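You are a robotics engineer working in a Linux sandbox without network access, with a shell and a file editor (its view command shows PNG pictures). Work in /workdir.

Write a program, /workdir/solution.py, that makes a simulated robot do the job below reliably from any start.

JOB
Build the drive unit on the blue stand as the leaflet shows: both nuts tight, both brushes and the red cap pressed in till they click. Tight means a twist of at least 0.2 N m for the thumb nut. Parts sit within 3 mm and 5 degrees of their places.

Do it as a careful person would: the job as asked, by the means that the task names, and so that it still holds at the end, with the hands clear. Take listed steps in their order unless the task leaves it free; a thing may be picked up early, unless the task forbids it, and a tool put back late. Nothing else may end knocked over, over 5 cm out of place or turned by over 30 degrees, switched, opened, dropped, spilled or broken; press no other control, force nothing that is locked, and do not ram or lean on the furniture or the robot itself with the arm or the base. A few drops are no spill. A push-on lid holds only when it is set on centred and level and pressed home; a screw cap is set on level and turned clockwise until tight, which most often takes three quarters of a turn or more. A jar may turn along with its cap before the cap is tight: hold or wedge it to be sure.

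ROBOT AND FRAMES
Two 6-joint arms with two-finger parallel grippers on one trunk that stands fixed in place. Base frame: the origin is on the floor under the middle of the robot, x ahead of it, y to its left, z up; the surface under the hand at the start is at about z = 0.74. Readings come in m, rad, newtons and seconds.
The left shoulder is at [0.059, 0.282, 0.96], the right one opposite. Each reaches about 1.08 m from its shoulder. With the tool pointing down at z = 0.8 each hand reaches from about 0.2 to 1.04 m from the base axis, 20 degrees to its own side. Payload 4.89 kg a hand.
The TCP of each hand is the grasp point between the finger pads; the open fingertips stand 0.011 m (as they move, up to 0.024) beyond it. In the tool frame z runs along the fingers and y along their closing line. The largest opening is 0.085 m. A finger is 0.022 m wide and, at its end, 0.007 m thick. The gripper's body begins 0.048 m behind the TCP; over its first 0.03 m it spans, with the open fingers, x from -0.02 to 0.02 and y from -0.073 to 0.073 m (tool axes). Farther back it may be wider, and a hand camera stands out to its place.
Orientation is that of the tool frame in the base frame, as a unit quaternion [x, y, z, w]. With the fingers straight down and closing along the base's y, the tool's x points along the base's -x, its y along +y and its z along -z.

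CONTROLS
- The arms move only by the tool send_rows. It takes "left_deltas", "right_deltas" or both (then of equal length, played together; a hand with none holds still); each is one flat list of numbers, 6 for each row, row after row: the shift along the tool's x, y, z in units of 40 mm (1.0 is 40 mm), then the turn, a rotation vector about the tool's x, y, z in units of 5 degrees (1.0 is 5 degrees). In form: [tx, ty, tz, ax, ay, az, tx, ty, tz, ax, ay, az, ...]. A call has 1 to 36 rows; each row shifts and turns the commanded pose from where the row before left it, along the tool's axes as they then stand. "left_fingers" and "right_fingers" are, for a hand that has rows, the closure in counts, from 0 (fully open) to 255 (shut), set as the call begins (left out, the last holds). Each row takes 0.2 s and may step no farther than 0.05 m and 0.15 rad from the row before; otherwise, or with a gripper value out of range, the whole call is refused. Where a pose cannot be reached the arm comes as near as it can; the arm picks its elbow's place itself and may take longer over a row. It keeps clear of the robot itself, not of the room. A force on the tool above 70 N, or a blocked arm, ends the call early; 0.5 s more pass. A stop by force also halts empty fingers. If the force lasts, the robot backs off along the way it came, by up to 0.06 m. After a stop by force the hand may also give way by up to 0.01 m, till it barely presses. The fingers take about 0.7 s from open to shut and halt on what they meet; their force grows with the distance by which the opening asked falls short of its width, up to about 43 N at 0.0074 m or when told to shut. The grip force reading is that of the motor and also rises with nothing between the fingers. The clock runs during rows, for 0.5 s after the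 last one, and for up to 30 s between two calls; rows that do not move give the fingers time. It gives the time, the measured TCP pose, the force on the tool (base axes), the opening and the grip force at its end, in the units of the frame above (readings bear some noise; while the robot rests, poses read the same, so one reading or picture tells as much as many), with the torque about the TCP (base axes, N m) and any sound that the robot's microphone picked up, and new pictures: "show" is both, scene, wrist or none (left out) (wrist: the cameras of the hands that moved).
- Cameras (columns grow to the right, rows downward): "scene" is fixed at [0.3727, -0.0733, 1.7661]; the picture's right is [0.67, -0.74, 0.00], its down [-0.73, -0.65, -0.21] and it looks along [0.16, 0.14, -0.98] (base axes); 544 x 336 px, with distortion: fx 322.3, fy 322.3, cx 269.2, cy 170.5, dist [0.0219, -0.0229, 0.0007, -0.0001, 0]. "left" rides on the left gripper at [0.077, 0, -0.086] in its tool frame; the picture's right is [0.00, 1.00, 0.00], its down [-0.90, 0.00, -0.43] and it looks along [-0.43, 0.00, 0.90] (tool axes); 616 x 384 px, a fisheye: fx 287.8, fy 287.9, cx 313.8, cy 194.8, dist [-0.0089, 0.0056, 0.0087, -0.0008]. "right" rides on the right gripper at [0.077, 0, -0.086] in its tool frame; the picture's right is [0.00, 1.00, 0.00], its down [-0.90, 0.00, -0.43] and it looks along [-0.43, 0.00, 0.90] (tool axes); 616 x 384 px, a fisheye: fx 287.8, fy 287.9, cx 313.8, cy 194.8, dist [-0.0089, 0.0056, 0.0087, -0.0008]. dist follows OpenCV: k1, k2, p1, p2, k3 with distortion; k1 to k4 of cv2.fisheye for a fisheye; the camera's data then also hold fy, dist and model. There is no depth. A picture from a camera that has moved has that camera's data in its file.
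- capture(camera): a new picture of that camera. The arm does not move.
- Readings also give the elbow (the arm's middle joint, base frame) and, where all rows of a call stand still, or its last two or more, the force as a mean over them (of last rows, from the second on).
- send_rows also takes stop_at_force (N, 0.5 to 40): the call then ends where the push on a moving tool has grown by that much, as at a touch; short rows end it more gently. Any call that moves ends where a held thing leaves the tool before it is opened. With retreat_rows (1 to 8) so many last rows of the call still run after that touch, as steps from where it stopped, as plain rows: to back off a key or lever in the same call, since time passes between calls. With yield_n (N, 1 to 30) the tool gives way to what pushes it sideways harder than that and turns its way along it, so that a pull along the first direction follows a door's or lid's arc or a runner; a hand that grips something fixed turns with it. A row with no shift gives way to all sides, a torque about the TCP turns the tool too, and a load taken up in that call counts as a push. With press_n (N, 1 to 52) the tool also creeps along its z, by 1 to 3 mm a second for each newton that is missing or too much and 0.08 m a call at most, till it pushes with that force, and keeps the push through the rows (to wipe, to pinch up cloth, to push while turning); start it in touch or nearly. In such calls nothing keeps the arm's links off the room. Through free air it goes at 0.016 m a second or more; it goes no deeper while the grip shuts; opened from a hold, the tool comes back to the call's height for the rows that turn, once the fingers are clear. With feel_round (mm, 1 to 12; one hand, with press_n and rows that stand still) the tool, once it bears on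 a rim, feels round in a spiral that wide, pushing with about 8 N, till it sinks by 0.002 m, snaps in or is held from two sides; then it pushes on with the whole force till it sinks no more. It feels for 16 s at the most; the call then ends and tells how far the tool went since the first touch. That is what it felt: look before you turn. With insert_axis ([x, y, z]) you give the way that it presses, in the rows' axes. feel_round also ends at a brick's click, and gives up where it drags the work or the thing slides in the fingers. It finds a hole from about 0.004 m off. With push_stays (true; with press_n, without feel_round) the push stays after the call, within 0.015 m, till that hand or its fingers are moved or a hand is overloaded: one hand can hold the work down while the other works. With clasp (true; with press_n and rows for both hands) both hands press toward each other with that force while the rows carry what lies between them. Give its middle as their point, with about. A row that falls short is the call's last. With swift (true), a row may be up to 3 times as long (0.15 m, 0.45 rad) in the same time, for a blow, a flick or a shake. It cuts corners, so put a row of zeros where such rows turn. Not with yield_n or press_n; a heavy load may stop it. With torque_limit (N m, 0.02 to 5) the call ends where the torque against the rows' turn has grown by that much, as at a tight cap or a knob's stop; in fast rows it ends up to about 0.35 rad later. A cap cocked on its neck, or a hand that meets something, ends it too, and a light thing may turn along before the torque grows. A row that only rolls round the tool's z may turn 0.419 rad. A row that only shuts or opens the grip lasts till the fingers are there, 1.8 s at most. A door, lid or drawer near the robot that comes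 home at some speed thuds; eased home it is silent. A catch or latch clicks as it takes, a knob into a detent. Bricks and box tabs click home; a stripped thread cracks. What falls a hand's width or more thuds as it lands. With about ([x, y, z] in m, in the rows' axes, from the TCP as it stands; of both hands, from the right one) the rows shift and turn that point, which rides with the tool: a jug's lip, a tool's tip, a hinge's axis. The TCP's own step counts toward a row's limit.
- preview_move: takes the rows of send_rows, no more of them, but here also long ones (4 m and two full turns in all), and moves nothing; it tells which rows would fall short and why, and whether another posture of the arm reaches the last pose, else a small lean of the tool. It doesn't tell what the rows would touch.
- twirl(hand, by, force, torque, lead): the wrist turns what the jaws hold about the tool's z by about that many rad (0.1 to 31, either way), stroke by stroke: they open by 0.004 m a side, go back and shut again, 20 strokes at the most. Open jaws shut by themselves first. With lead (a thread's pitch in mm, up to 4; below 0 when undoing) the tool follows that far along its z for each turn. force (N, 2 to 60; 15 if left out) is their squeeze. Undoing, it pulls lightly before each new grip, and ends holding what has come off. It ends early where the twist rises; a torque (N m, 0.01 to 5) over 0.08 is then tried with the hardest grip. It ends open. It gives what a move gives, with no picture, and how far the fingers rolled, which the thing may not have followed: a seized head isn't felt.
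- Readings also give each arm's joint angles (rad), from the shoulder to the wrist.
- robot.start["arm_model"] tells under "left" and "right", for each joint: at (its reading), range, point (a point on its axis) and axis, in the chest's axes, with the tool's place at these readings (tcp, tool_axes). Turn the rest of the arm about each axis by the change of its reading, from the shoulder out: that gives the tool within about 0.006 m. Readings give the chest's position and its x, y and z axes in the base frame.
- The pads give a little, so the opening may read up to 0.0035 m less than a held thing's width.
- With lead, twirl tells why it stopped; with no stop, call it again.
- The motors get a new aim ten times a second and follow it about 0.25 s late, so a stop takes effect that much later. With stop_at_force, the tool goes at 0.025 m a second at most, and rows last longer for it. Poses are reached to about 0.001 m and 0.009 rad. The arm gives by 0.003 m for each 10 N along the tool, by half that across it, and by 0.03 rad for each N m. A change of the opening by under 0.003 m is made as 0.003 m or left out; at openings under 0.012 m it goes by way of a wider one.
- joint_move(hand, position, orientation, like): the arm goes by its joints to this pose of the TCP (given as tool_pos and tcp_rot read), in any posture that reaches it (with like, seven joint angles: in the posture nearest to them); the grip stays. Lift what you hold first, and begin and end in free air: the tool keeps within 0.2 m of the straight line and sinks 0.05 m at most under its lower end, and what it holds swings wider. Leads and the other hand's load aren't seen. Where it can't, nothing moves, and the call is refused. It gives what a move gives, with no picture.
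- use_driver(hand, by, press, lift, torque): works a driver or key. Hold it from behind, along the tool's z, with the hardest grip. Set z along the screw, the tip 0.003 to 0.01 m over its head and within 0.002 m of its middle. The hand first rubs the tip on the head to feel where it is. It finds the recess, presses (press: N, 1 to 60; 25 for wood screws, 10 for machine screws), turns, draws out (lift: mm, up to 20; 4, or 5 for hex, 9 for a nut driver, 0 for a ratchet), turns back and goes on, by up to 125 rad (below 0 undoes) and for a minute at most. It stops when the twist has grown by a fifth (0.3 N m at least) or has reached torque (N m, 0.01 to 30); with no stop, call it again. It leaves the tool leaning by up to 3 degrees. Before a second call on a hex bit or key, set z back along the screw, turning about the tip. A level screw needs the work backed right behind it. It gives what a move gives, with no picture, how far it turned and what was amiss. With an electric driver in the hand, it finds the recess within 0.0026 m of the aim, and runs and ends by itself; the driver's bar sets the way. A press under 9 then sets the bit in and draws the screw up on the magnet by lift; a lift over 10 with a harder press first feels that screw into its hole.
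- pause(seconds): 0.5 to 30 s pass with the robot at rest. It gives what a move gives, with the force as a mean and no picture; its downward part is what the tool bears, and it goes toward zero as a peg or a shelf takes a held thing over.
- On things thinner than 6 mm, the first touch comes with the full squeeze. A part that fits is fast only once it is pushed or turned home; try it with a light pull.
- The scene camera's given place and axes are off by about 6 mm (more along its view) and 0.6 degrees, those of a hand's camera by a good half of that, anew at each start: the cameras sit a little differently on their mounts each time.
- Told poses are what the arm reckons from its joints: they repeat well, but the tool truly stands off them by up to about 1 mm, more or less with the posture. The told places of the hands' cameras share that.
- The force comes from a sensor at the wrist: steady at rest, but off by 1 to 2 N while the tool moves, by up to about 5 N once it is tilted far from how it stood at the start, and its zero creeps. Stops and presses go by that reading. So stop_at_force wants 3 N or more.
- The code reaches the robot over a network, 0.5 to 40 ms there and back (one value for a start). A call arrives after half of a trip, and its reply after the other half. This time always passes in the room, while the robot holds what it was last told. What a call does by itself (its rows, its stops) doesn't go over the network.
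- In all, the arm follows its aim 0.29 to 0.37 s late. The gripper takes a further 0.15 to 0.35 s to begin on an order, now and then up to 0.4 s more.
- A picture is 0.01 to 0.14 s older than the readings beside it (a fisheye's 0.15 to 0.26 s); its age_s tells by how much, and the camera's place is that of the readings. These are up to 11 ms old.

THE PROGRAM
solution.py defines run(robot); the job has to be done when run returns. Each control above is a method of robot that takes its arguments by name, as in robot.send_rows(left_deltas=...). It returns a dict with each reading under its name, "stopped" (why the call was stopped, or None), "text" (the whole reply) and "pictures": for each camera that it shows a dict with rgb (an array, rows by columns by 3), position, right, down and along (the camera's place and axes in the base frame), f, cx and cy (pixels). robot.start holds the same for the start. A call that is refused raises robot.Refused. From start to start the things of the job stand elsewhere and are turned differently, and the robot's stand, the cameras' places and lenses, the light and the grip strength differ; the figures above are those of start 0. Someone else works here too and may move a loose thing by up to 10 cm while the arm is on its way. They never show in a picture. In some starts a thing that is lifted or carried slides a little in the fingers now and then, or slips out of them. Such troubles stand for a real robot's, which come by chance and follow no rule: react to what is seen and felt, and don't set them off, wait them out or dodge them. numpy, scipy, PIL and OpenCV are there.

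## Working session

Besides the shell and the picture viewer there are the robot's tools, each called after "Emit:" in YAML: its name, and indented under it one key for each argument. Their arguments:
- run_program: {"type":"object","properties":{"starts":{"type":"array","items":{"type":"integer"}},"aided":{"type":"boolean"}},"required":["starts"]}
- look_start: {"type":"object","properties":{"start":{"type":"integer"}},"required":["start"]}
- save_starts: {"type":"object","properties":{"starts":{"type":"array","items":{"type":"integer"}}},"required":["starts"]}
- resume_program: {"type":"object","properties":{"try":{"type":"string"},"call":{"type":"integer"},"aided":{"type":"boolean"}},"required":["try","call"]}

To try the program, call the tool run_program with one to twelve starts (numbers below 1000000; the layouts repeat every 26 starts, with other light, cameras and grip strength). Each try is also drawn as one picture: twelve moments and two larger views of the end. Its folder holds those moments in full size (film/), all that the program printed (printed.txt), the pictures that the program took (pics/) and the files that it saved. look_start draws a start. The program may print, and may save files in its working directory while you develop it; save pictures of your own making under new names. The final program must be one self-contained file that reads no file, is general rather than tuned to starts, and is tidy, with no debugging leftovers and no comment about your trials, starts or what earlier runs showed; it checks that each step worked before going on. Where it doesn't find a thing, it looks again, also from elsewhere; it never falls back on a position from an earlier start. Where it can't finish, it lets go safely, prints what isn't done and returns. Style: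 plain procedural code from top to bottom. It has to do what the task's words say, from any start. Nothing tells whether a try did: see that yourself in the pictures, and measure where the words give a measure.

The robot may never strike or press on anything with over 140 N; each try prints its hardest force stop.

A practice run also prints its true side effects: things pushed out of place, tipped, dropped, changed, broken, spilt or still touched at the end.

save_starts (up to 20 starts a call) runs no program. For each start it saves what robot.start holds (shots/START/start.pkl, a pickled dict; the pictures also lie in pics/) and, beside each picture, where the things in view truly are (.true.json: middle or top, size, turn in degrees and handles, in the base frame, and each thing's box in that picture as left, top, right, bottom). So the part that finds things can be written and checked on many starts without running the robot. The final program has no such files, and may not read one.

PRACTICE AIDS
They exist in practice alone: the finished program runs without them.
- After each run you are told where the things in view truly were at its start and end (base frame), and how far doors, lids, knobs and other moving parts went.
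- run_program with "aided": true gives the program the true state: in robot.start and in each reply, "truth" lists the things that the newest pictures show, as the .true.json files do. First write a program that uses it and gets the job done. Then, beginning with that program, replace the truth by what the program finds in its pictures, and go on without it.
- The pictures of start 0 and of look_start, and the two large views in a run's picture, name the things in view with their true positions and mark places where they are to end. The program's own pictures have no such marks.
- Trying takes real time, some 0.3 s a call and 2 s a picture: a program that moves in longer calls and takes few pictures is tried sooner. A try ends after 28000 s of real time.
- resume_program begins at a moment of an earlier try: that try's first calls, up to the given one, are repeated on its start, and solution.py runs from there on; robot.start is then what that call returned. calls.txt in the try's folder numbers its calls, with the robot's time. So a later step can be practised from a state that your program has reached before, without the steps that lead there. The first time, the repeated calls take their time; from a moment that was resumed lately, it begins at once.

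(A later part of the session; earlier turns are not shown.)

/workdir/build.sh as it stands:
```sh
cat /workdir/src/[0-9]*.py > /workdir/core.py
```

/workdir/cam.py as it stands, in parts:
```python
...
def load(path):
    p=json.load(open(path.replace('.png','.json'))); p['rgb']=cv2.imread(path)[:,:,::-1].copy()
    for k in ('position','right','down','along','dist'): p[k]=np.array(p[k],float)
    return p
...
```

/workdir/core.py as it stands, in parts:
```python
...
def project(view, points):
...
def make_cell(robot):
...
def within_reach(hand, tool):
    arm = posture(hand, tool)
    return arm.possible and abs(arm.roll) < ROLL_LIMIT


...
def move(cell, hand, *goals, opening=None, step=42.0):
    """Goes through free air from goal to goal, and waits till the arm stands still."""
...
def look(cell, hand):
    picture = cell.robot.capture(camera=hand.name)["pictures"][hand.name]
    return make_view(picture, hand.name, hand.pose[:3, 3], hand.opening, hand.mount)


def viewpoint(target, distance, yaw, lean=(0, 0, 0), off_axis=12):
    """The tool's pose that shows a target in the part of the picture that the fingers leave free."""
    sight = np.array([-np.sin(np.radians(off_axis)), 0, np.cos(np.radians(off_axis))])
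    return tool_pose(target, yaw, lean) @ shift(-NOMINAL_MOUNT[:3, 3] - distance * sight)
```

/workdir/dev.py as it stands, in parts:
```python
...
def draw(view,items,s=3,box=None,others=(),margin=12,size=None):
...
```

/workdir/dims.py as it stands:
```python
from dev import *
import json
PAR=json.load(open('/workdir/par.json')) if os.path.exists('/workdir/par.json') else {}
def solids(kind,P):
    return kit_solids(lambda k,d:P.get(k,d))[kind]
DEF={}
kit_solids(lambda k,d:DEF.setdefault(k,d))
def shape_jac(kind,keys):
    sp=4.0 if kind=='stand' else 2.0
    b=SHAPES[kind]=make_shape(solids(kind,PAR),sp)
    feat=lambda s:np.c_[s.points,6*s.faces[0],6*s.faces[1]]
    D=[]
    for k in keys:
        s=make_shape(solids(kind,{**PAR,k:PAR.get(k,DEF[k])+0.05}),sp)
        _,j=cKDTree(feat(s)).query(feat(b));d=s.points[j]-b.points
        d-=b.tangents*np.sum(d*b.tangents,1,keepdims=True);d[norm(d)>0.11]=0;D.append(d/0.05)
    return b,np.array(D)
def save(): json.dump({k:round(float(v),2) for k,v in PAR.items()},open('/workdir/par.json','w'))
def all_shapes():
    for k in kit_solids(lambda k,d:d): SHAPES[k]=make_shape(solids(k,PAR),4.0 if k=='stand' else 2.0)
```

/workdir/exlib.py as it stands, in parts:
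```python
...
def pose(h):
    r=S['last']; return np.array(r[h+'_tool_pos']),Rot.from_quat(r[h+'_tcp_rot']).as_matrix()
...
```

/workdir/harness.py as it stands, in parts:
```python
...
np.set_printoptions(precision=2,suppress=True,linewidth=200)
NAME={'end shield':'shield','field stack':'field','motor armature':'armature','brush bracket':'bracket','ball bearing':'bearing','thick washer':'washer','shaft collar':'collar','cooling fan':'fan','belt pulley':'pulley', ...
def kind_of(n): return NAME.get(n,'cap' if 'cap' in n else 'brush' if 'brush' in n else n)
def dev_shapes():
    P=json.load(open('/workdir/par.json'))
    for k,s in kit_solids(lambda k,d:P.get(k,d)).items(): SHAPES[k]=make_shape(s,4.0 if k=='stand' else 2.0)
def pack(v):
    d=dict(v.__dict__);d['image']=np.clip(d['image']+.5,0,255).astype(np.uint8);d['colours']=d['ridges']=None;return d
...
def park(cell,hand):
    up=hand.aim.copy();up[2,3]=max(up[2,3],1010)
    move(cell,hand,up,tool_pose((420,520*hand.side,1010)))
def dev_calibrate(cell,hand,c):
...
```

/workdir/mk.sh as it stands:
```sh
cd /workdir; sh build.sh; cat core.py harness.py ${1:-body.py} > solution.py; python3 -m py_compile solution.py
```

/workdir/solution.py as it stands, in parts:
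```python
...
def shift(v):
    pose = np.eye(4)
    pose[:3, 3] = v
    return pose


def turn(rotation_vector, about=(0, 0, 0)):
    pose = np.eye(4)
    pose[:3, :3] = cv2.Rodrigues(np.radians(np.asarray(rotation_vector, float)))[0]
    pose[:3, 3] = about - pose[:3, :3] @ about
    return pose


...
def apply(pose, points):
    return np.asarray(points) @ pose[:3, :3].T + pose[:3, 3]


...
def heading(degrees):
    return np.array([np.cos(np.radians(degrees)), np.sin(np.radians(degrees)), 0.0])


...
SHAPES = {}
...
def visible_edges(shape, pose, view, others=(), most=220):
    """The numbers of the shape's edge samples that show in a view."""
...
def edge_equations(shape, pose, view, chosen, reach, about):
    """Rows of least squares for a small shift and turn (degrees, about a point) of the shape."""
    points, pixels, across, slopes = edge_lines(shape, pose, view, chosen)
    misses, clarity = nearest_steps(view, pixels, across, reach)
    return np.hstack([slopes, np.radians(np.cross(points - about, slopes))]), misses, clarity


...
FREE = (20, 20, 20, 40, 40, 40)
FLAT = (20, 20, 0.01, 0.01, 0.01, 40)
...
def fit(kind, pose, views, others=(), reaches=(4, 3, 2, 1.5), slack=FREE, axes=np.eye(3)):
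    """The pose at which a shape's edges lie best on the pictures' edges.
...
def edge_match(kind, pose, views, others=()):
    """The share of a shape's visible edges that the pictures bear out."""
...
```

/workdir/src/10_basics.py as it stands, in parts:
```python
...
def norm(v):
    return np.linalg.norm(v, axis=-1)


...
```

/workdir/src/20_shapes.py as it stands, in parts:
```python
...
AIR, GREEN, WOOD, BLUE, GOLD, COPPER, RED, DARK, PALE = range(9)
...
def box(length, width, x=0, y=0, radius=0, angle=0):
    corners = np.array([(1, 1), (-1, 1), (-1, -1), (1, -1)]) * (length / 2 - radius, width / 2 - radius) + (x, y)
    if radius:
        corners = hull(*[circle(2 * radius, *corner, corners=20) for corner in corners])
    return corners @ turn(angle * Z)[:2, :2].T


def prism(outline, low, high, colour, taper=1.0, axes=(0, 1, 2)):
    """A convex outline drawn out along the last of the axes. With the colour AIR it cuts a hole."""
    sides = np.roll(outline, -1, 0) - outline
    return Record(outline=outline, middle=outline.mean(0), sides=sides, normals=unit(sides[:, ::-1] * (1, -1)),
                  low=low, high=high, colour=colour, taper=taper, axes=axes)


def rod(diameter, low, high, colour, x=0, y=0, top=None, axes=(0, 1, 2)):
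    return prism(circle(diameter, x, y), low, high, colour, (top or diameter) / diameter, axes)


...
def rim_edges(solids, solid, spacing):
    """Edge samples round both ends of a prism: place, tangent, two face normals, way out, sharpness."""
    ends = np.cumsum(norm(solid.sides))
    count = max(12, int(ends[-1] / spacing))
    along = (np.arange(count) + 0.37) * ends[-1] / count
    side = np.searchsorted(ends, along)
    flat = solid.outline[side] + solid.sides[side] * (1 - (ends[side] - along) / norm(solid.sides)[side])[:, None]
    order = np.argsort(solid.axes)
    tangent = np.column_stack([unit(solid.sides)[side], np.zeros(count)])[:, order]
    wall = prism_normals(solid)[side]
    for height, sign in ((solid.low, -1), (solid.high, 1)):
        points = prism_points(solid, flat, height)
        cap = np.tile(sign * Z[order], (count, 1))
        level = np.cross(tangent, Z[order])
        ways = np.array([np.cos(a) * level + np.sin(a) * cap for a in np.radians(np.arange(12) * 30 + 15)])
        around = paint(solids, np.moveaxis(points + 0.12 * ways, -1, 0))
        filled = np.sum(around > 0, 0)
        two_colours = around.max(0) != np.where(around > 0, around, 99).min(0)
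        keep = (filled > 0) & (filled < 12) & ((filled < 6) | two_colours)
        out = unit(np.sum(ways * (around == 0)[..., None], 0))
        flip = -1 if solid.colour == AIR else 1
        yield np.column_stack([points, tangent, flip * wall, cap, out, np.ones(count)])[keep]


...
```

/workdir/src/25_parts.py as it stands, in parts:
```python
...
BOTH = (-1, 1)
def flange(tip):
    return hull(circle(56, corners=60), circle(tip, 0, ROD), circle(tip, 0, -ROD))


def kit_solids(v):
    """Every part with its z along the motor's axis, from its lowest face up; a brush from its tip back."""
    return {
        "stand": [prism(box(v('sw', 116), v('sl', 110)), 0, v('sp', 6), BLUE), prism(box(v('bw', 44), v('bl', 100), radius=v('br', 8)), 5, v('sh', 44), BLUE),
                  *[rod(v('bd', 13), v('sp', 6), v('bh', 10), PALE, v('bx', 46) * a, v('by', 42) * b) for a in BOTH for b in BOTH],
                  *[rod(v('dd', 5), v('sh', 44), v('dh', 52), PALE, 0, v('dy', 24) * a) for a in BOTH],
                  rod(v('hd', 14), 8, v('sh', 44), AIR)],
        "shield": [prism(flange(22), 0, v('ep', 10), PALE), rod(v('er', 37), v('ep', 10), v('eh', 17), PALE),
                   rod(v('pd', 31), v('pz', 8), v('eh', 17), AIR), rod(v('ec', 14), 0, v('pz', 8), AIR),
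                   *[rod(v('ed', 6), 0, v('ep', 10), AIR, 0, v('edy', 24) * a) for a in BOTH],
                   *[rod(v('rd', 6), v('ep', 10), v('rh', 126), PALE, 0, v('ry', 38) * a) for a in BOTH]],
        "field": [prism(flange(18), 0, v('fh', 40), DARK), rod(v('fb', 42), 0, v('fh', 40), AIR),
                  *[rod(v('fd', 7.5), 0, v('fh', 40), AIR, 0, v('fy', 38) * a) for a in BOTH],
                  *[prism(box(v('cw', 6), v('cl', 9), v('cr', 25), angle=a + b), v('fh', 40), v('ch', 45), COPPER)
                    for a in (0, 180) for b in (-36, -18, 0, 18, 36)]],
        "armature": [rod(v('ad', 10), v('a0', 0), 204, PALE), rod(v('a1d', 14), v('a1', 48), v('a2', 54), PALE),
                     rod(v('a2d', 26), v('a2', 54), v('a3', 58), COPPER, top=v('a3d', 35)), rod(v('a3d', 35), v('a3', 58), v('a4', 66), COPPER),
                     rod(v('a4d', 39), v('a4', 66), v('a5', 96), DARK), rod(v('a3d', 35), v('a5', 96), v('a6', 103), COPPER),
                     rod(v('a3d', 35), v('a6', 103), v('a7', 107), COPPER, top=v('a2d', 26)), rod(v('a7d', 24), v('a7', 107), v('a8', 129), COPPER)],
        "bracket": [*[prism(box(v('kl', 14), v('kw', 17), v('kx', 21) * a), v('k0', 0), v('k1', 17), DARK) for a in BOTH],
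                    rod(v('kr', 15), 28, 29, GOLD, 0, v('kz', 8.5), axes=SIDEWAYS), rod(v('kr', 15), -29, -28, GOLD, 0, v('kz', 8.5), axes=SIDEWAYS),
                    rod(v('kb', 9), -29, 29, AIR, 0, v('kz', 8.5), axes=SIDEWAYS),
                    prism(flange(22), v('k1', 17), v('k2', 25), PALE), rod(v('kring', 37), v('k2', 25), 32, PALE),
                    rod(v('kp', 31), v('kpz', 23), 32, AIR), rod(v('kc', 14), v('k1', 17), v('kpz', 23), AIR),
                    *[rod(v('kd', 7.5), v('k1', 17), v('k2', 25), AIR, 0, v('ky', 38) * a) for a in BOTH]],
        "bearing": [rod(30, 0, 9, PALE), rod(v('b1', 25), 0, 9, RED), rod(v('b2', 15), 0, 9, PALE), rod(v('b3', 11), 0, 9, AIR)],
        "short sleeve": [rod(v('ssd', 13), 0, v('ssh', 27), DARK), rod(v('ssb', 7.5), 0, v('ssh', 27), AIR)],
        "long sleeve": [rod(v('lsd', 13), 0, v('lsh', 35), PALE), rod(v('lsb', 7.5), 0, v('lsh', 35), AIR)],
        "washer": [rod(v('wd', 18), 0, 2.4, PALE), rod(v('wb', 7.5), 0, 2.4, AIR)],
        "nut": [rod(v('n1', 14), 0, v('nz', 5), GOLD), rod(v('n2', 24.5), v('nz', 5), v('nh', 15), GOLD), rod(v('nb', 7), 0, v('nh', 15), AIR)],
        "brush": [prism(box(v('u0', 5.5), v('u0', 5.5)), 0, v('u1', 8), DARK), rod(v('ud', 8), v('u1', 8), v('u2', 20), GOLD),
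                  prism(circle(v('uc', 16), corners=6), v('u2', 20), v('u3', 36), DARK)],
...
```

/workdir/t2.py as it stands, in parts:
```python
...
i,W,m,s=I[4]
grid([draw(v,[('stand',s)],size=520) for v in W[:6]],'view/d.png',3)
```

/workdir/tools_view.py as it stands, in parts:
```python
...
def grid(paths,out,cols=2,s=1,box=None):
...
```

```bash
cd /workdir
cat >> dims.py <<'EOF'
np.set_printoptions(precision=2,suppress=True,linewidth=200)
def unpack(d):
    v=Record(**d);v.image=v.image.astype(np.float32);return v
def close_sets():
    I=[]
    for i in (7,15,20,2):
        for t,V,TT in pickle.load(open(f'/workdir/runs/010_start{i}/D.pkl','rb'))['parts']:
            I.append((i,NAME.get(t['name'],t['name']),t,V))
    return I
def truth_poses(kind,t):
    c=np.array(t['centre'])*1000;m=SHAPES[kind].middle
    if t['tilt']<3: return [shift(c)@turn(t['yaw']*Z)@shift(-m)]
    if t['tilt']>170: return [shift(c)@turn(180*X)@shift(-m)]
    if kind=='armature': return [shift(c)@turn((t['yaw']+a)*Z)@turn(t['tilt']*X)@shift(-m) for a in range(0,360,3)]
    return [shift(c)@turn(t['tilt']*heading(a))@turn(t['yaw']*Z)@shift(-m) for a in range(0,360,15)]
def fit_dims(kind,keys,I,rounds=5):
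    "I: list of [pose,views,slack]"
    for it in range(rounds):
        sh,D=shape_jac(kind,keys);n=len(keys);H=np.eye(n)*3;g=np.zeros(n);reach=(4,3,2.5,2,2,2,2,2)[it]
        for ins in I:
            s,W,slack=ins;s=ins[0]=fit(kind,s,W,slack=slack,reaches=(reach,));A=[];M=[];C=[]
            for view in W:
                ch=visible_edges(sh,s,view,most=600)
                if not len(ch): continue
                rows,mi,cl=edge_equations(sh,s,view,ch,reach,apply(s,sh.middle))
                A.append(np.c_[np.einsum('kij,ij->ik',D[:,ch]@s[:3,:3].T,rows[:,:3]),rows]);M.append(mi);C.append(cl/(1+(mi/(0.6*reach))**2)**2)
            A,M,C=map(np.concatenate,(A,M,C));N=(A.T*C)@A;r=(A.T*C)@M
            K=N[:n,n:]@np.linalg.inv(N[n:,n:]+np.diag(4/np.square(slack)));H+=N[:n,:n]-K@N[n:,:n];g+=r[:n]-K@r[n:]
        d=np.linalg.solve(H,g)
        for k,x in zip(keys,d): PAR[k]=PAR.get(k,DEF[k])+1.3*x
    print(kind,{k:round(float(PAR[k]),1) for k in keys},[round(edge_match(kind,s,W),2) for s,W,_ in I])
def instances(kind):
    I=[]
    for i,k,t,V in close_sets():
        if k!=kind: continue
        W=[unpack(v) for v in V];p=max(truth_poses(k,t),key=lambda p:edge_match(k,p,W[:2]))
        slack=FREE
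        if t['tilt']<3 and abs(t['foot_top_z'][0]-0.74)<0.001: p[2,3]=740;slack=FLAT
        I.append([fit(k,p,W,slack=slack),W,slack])
    return I
EOF
cat > t3.py <<'EOF'
from dims import *
all_shapes();ims=[]
for kind in ('shield','field','armature','bracket'):
    I=instances(kind);print(kind,[round(edge_match(kind,s,W),2) for s,W,_ in I])
    s,W,_=I[2];ims+=[draw(v,[(kind,s)],size=480,margin=4) for v in W]
grid(ims,'view/d.png',4)
EOF
python3 t3.py
```

```text
shield [0.59, 0.61, 0.64, 0.62]
field [0.62, 0.58, 0.64, 0.52]
armature [0.54, 0.57, 0.57, 0.6]
bracket [0.64, 0.65, 0.62, 0.62]
```

View /workdir/view/d.png

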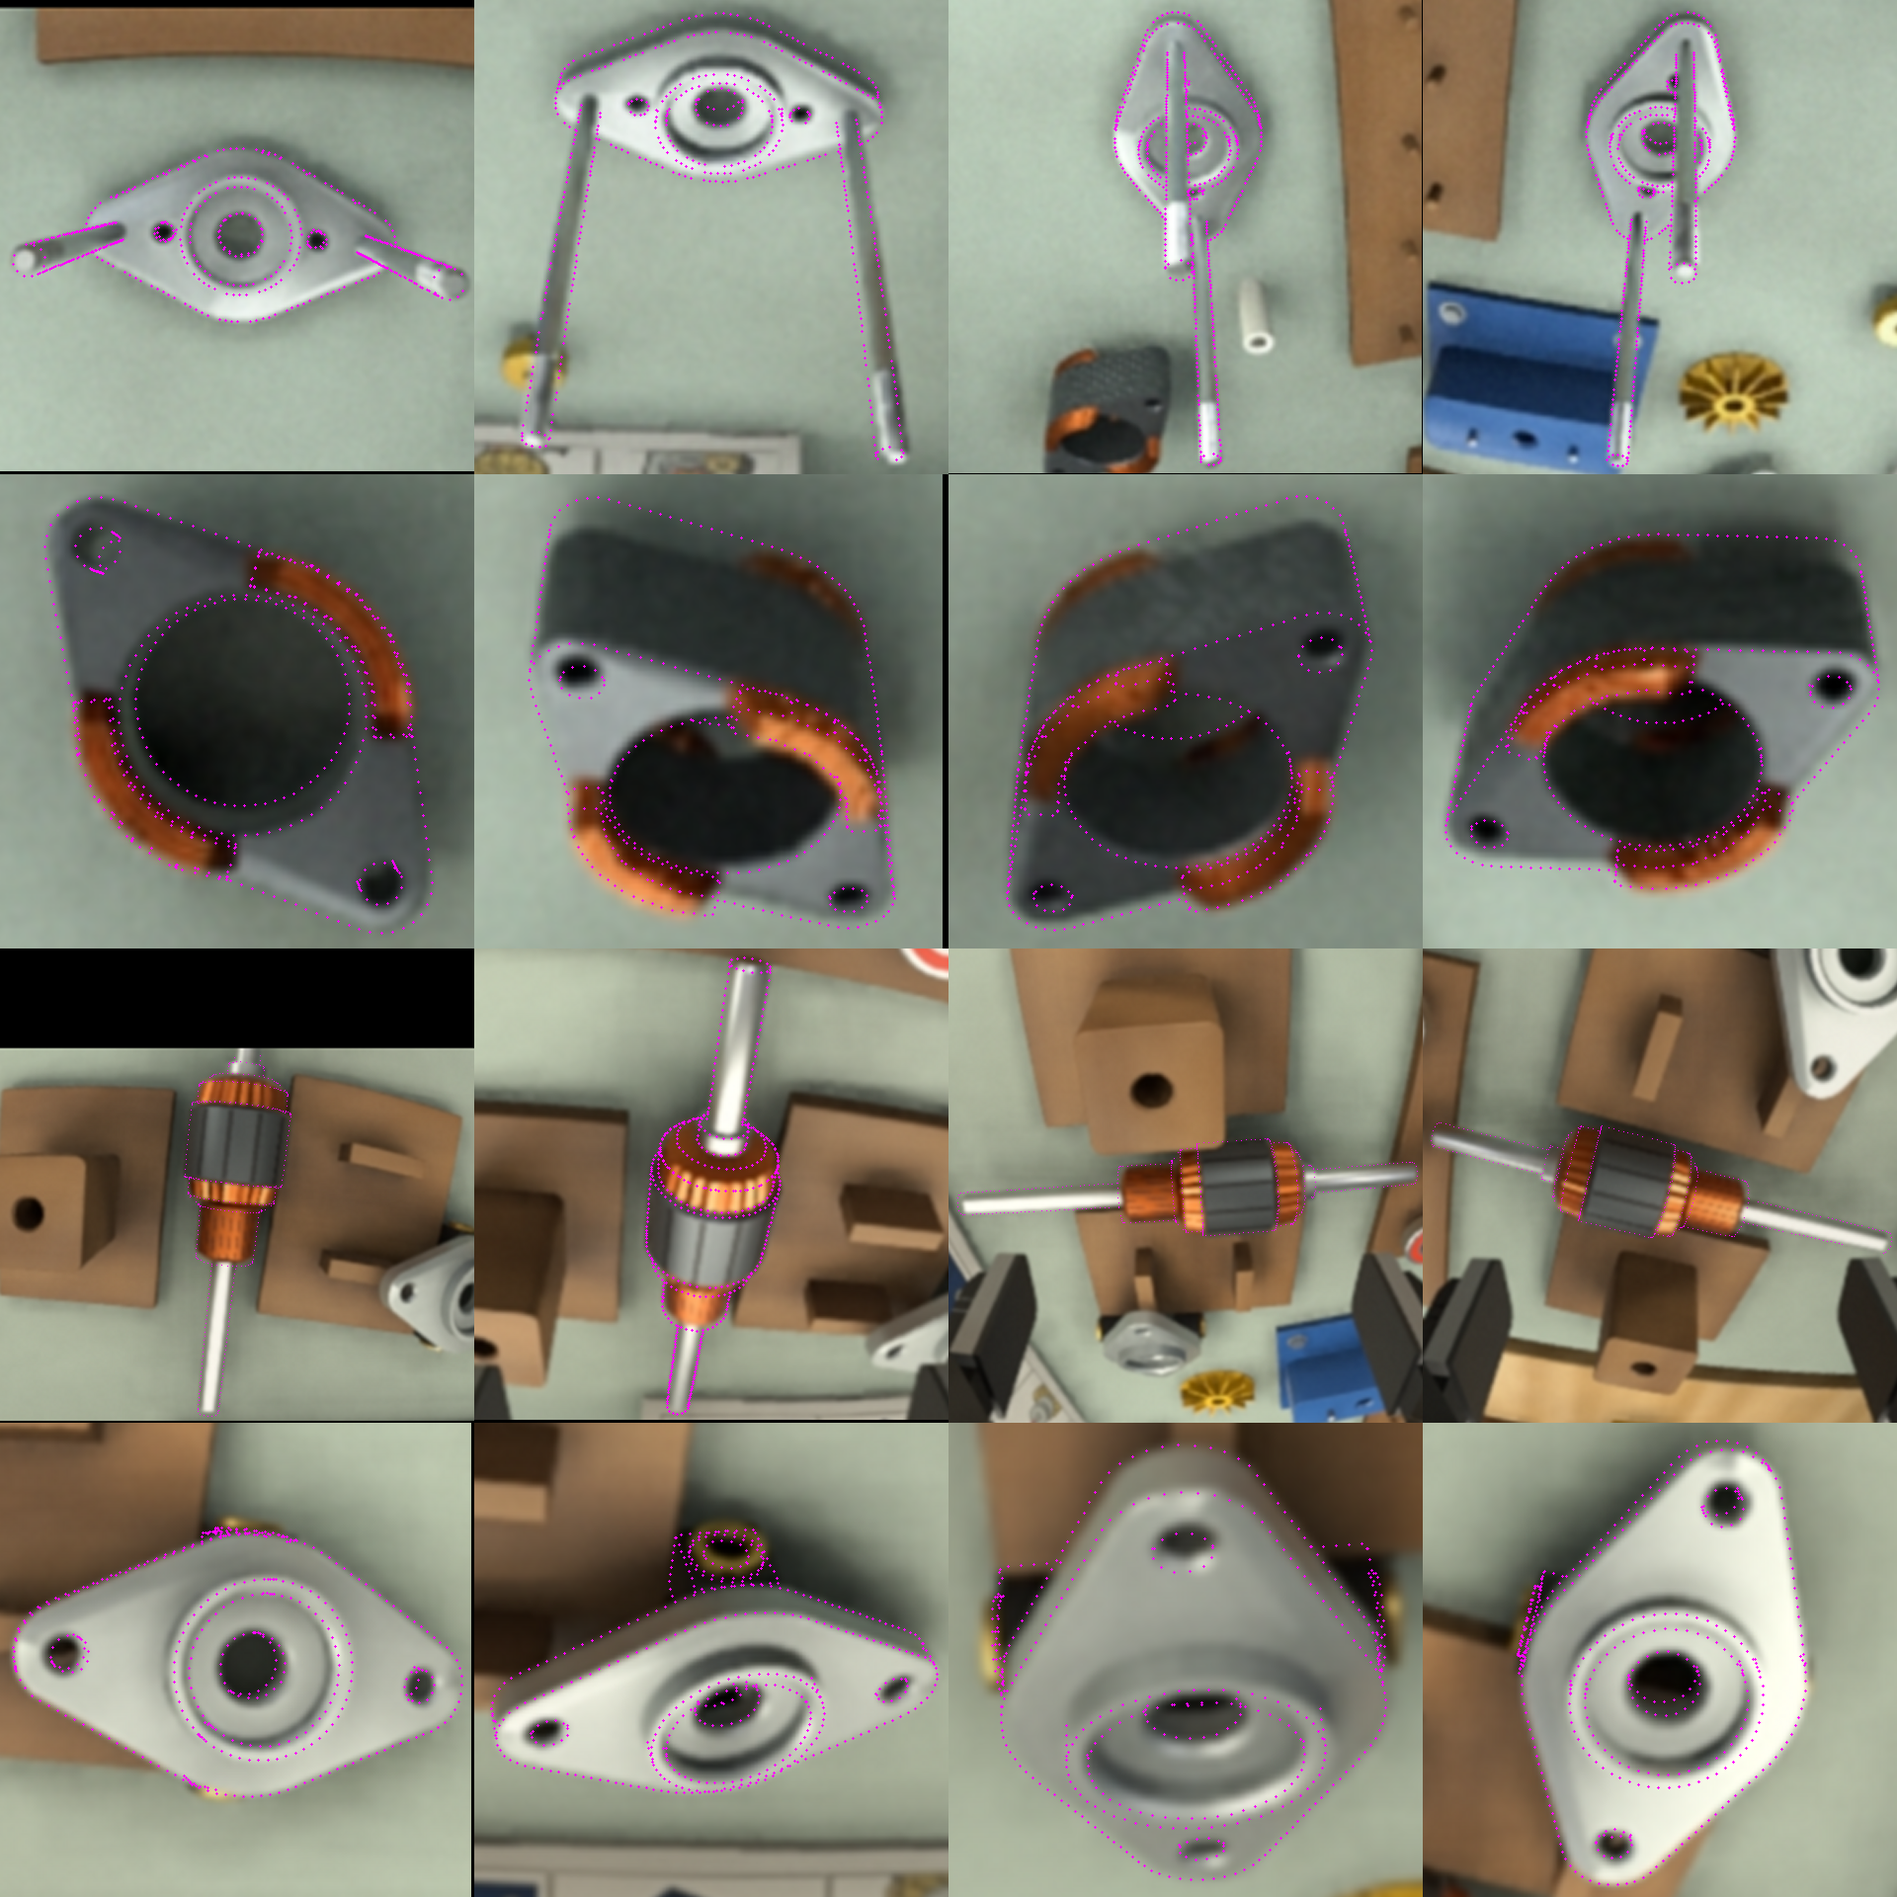

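```bash
cd /workdir && python3 - <<'EOF'
s=open('/workdir/src/20_shapes.py').read()
s=s.replace("((filled < 6) | two_colours)","((filled < 6) | (filled > 8) | two_colours)")
open('/workdir/src/20_shapes.py','w').write(s)
s=open('/workdir/src/25_parts.py').read()
a=s.index('        "field":');b=s.index('        "armature":')
s=s[:a]+'''        "field": [*[prism(box(v('cw', 6), v('cl', 9), v('cr', 25), angle=a + b), low, low + 6, COPPER)
                    for low in (0, 40) for a in (0, 180) for b in (-36, -18, 0, 18, 36)],
                  prism(flange(18), v('f0', 6), v('fh', 40), DARK), rod(v('fb', 42), v('f0', 6), v('fh', 40), AIR),
                  *[rod(v('fd', 7.5), v('f0', 6), v('fh', 40), AIR, 0, v('fy', 38) * a) for a in BOTH]],
'''+s[b:]
s=s.replace("radius=v('br', 8)), 5, v('sh', 44)","radius=v('br', 8)), v('sp', 6), v('sh', 44)")
s=s.replace("v('k2', 25), 32, PALE)","v('k2', 25), v('k3', 32), PALE)").replace("v('kpz', 23), 32, AIR)","v('kpz', 23), v('k3', 32), AIR)")
open('/workdir/src/25_parts.py','w').write(s)
EOF
cat > t3.py <<'EOF'
from dims import *
all_shapes();ims=[]
PAR.update(eh=15,pz=6,ep=8,hd=12)
K={'shield':'ep er eh pd pz ec ed edy rd rh ry','field':'cw cr f0 fh fb fd fy','armature':'ad a0 a1d a1 a2 a2d a3 a3d a4 a4d a5 a6 a7 a7d a8','bracket':'kl kw kx k0 k1 kr kz kb kring k3 kp kpz kc kd ky',
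'bearing':'b1 b2 b3','short sleeve':'ssd ssh ssb','long sleeve':'lsd lsh lsb','washer':'wd wb','nut':'n1 nz n2 nh nb','collar':'cd cH cb','fan':'Fd Fp Fh Fb','pulley':'P1 Pg Pb'}
for kind,keys in K.items():
    I=instances(kind);fit_dims(kind,keys.split(),I)
    s,W,_=I[min(2,len(I)-1)];ims+=[draw(v,[(kind,s)],size=320,margin=4) for v in (W[0],W[-1])]
    if kind=='nut':
        s,W,_=I[0];nn=[draw(v,[(kind,s)],size=320,margin=4) for v in W]
save();grid(ims+nn,'view/d.png',6)
EOF
python3 t3.py
```

```text
shield {'ep': 7.7, 'er': 36.5, 'eh': 11.4, 'pd': 33.6, 'pz': 6.4, 'ec': 15.1, 'ed': 5.3, 'edy': 24.7, 'rd': 5.5, 'rh': 126.1, 'ry': 39.2} [0.74, 0.76, 0.77, 0.76]
field {'cw': 5.9, 'cr': 24.7, 'f0': 9.0, 'fh': 38.2, 'fb': 42.6, 'fd': 6.9, 'fy': 39.0} [0.68, 0.68, 0.7, 0.65]
armature {'ad': 8.6, 'a0': 1.5, 'a1d': 15.3, 'a1': 49.9, 'a2': 55.8, 'a2d': 23.6, 'a3': 58.9, 'a3d': 33.0, 'a4': 68.4, 'a4d': 39.1, 'a5': 98.0, 'a6': 105.2, 'a7': 107.9, 'a7d': 23.4, 'a8': 128.8} [0.66, 0.65, 0.66, 0.67]
bracket {'kl': 14.7, 'kw': 17.0, 'kx': 21.1, 'k0': -0.2, 'k1': 17.9, 'kr': 14.0, 'kz': 8.3, 'kb': 9.3, 'kring': 38.4, 'k3': 31.3, 'kp': 31.4, 'kpz': 24.7, 'kc': 14.9, 'kd': 7.4, 'ky': 39.1} [0.71, 0.74, 0.69, 0.7]
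bearing {'b1': 24.6, 'b2': 16.4, 'b3': 10.5} [0.79, 0.73, 0.75, 0.8]
short sleeve {'ssd': 12.6, 'ssh': 26.7, 'ssb': 6.1} [0.8, 0.84, 0.77, 0.76, 0.83, 0.85, 0.82, 0.79]
long sleeve {'lsd': 12.8, 'lsh': 35.1, 'lsb': 6.3} [0.67, 0.85, 0.79, 0.77, 0.84, 0.82, 0.89, 0.84]
washer {'wd': 18.0, 'wb': 7.3} [0.8, 0.81, 0.82, 0.8]
nut {'n1': 15.0, 'nz': 6.2, 'n2': 25.0, 'nh': 14.3, 'nb': 6.1} [0.76, 0.83, 0.78, 0.81, 0.86]
collar {'cd': 17.7, 'cH': 14.6, 'cb': 10.4} [0.87, 0.86, 0.86, 0.86]
fan {'Fd': 56.2, 'Fp': 1.4, 'Fh': 20.1, 'Fb': 10.0} [0.76, 0.76, 0.77, 0.78]
pulley {'P1': 3.6, 'Pg': 28.3, 'Pb': 10.4} [0.7, 0.72, 0.72, 0.74]
```

View /workdir/view/d.png

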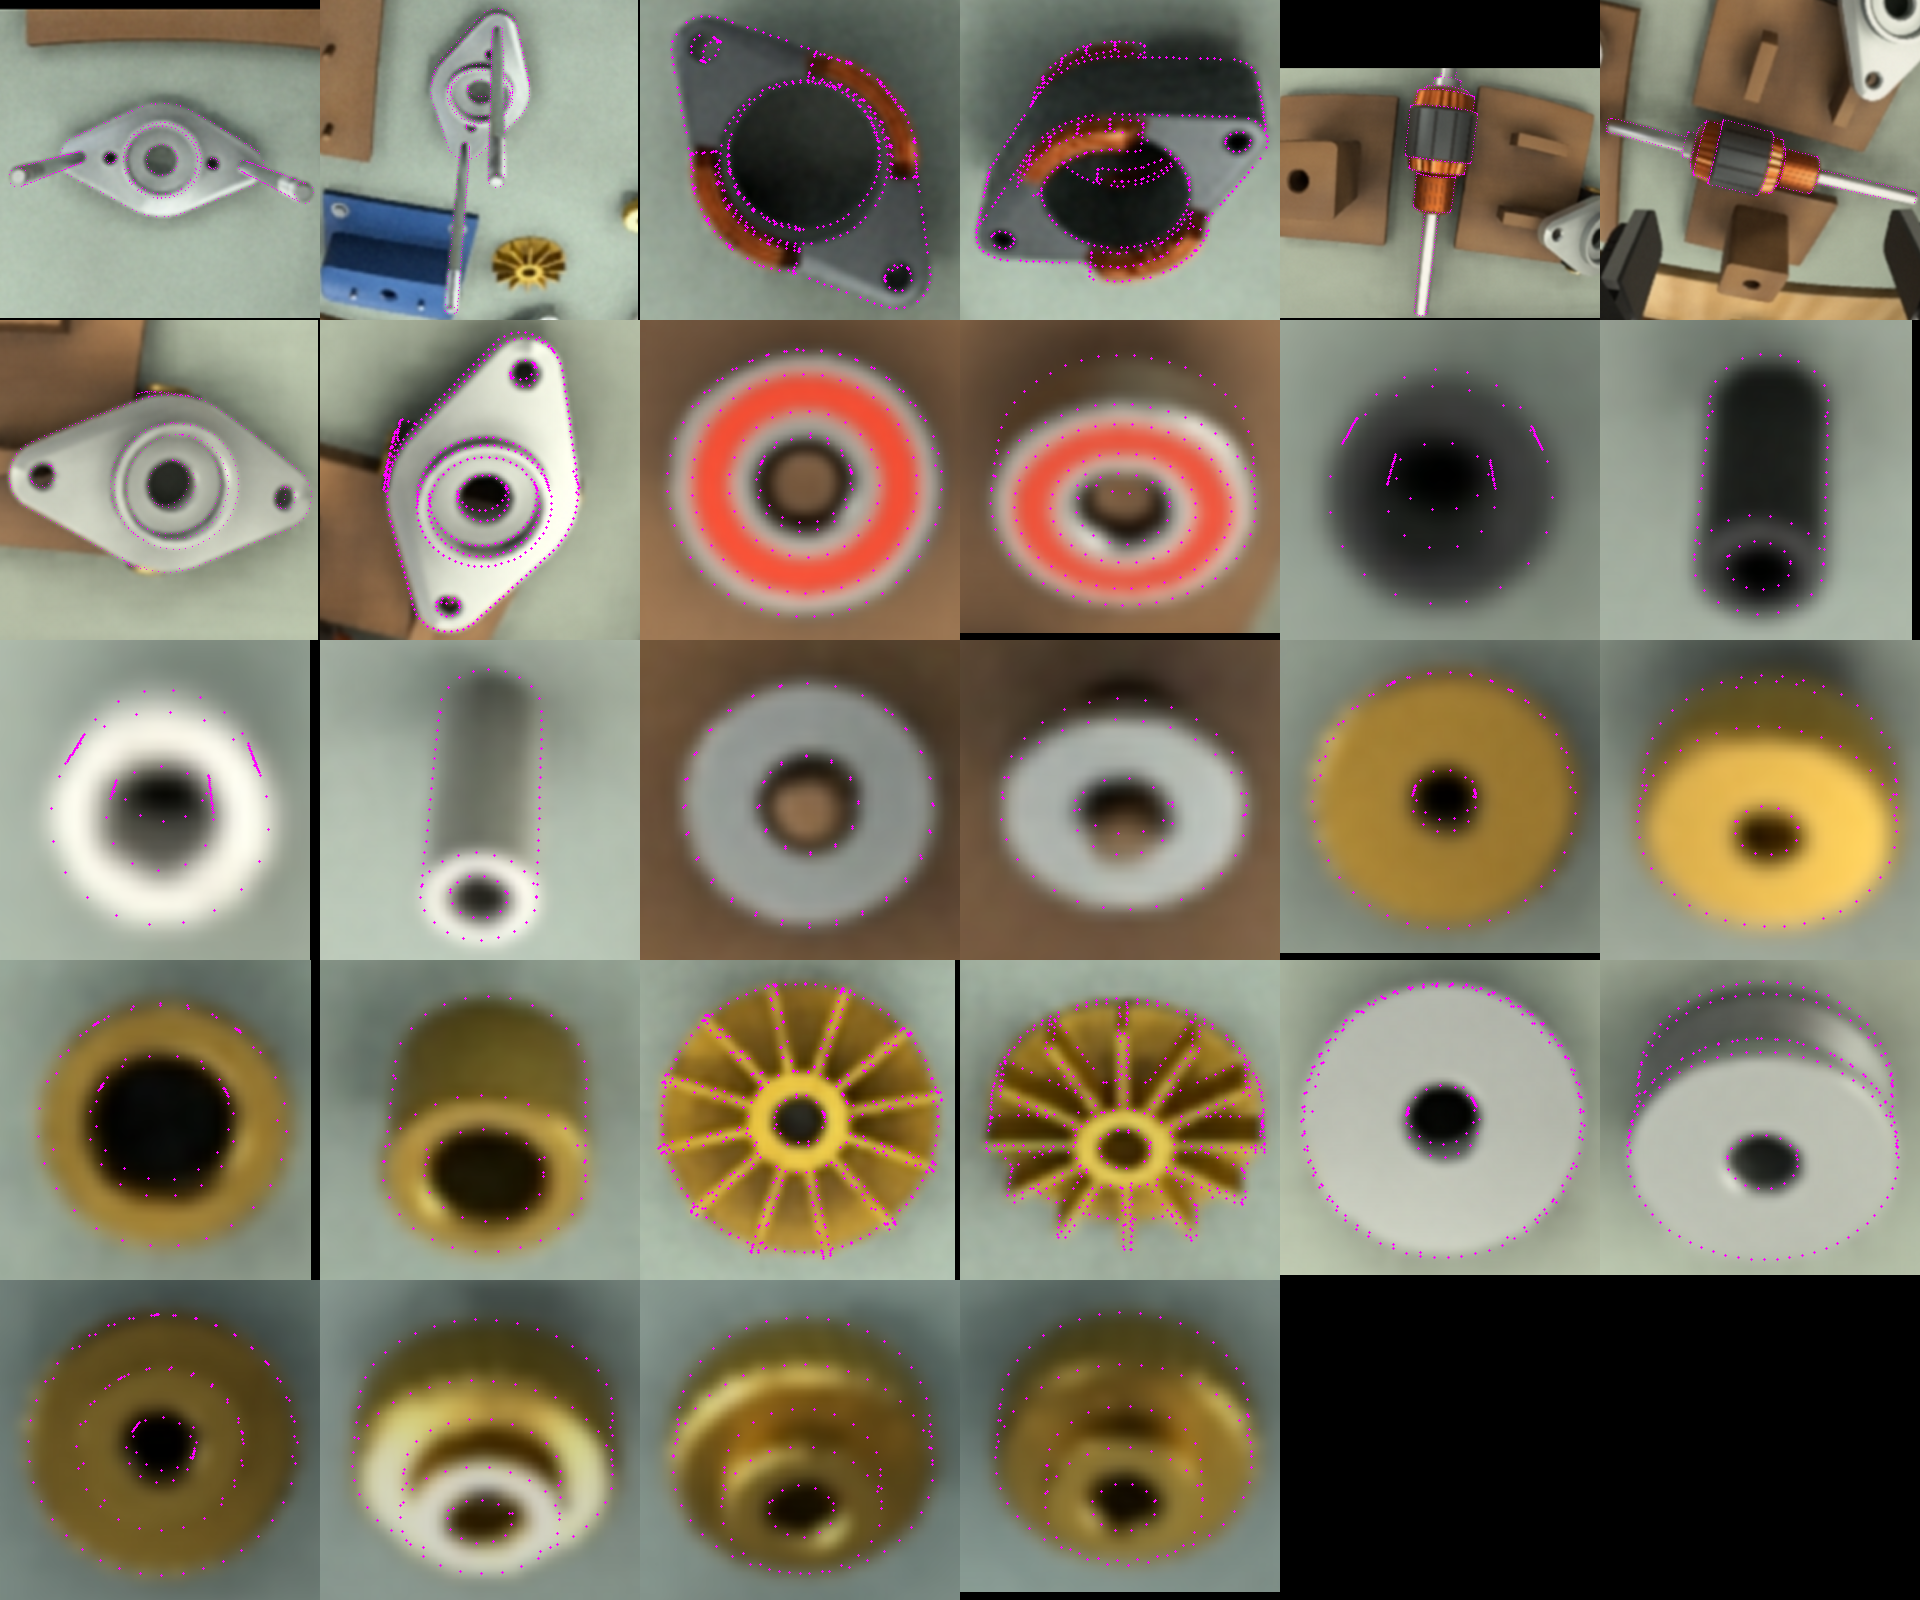

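```bash
cd /workdir && cat > body.py <<'EOF'
def run(robot):
    dev_shapes();cell=make_cell(robot);L,R=cell.hands
    c=np.array([665,150,755.]);D={}
    park(cell,L)
    for hand,items in ((R,(('brush',(566,-62,756),150),('brush',(565,15,756),150),('rboard',(598,-58,750),250),('holder',(757,-120,770),220),('cradle',(757,-2,755),200))),(L,(('cap',(699,213,755),165),('lboard',(580,350,750),250)))):
        dev_calibrate(cell,hand,c)
        for name,p,d in items:
            V=[]
            for yaw,lean,off in ((0,(0,0,0),8),(0,(0,-30,0),25),(80,(25,0,0),28),(-80,(-25,0,0),28),(-40,(-20,-20,0),28)):
                g=viewpoint(p,d*(1 if off<10 else 1.2),yaw,lean,off)
                if not within_reach(hand,g): continue
                hi=max(g[2,3],hand.aim[2,3],860);a=hand.aim.copy();a[2,3]=hi;b=g.copy();b[2,3]=hi
                move(cell,hand,a,b,g);V.append(pack(look(cell,hand)))
            D.setdefault(name,[]).append((p,V));pickle.dump(D,open('D.pkl','wb'))
        park(cell,hand)
EOF
sh mk.sh
```

```text
(no output)
```

Emit:
run_program:
  starts: [7]
  aided: true

```text
start 7: the program ran to its end; ended at 187 s after 93 calls; force stops 0; side effects: none; picture: runs/011_start7/film.png
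truly, at the start (base frame, m): end shield middle [0.794, 0.256, 0.803], turned -148.0 degrees; field stack middle [0.771, 0.388, 0.763], turned 124.0 degrees; motor armature middle [0.566, 0.08, 0.76], turned -116.0 degrees; brush bracket middle [0.597, 0.23, 0.756], turned -11.0 degrees; ball bearing middle [0.631, 0.025, 0.759], turned -91.0 degrees; short sleeve middle [0.707, 0.118, 0.759], turned -96.0 degrees; long sleeve middle [0.742, 0.131, 0.757], turned -101.0 degrees; thick washer middle [0.557, 0.431, 0.758], turned -90.0 degrees; ball bearing middle [0.632, -0.028, 0.759], turned -90.0 degrees; short sleeve middle [0.483, 0.245, 0.753], turned -169.0 degrees; long sleeve middle [0.792, 0.101, 0.757], turned -114.0 degrees; thick washer middle [0.557, 0.377, 0.758], turned -90.0 degrees; shaft collar middle [0.473, -0.085, 0.747], turned -35.0 degrees; cooling fan middle [0.508, 0.157, 0.746], turned -147.0 degrees; belt pulley middle [0.497, -0.025, 0.749], turned -46.0 degrees; thumb nut middle [0.466, 0.211, 0.747], turned -143.0 degrees
truly, at the end (base frame, m): end shield middle [0.794, 0.256, 0.803], turned -149.0 degrees; field stack middle [0.771, 0.388, 0.763], turned 124.0 degrees; motor armature middle [0.566, 0.08, 0.76], turned -116.0 degrees; brush bracket middle [0.597, 0.23, 0.756], turned -11.0 degrees; ball bearing middle [0.631, 0.025, 0.759], turned -91.0 degrees; short sleeve middle [0.707, 0.118, 0.759], turned -96.0 degrees; long sleeve middle [0.742, 0.131, 0.757], turned -101.0 degrees; thick washer middle [0.557, 0.431, 0.758], turned -90.0 degrees; ball bearing middle [0.632, -0.028, 0.759], turned -90.0 degrees; short sleeve middle [0.483, 0.245, 0.753], turned -169.0 degrees; long sleeve middle [0.792, 0.101, 0.757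], turned -114.0 degrees; thick washer middle [0.557, 0.377, 0.758], turned -90.0 degrees; shaft collar middle [0.473, -0.085, 0.747], turned -35.0 degrees; cooling fan middle [0.508, 0.157, 0.746], turned -147.0 degrees; belt pulley middle [0.497, -0.025, 0.749], turned -46.0 degrees; thumb nut middle [0.466, 0.211, 0.747], turned -143.0 degrees
right mount [ 75.13   1.39 -83.91] stand [665.12 150.06 740.01] [ 0.    0.   90.12] 0.8 [array([0.59, 0.09]), array([-0.34, -0.1 ]), array([0.32, 0.31]), array([ 0.05, -0.53]), array([-0.36, -0.07]), array([-0.13,  0.37])]
left mount [ 72.92   1.13 -81.51] stand [665.26 151.13 740.  ] [ 0.   -0.   90.05] 0.85 [array([ 0.09, -0.15]), array([ 0.07, -0.12]), array([0.08, 0.18]), array([-0.46,  0.1 ]), array([-0.02,  0.02]), array([0.08, 0.04])]
```

```bash
cd /workdir && cat > t4.py <<'EOF'
from dims import *
D=pickle.load(open('runs/011_start7/D.pkl','rb'))
def crop(v,p,r,size=380):
    c=project(v,np.array(p,float));r=r*288/norm(v.pose[:3,3]-p);return draw(v,[],box=[c[0]-r,c[1]-r,c[0]+r,c[1]+r],size=size)
ims=[]
for n,r in (('brush',24),('cap',18),('holder',70),('cradle',70)):
    p,V=D[n][0];row=[crop(unpack(v),p,r) for v in V];ims+=row+[row[0]*0]*(5-len(row))
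grid(ims,'view/d.png',5)
EOF
python3 t4.py
```

```text
(no output)
```

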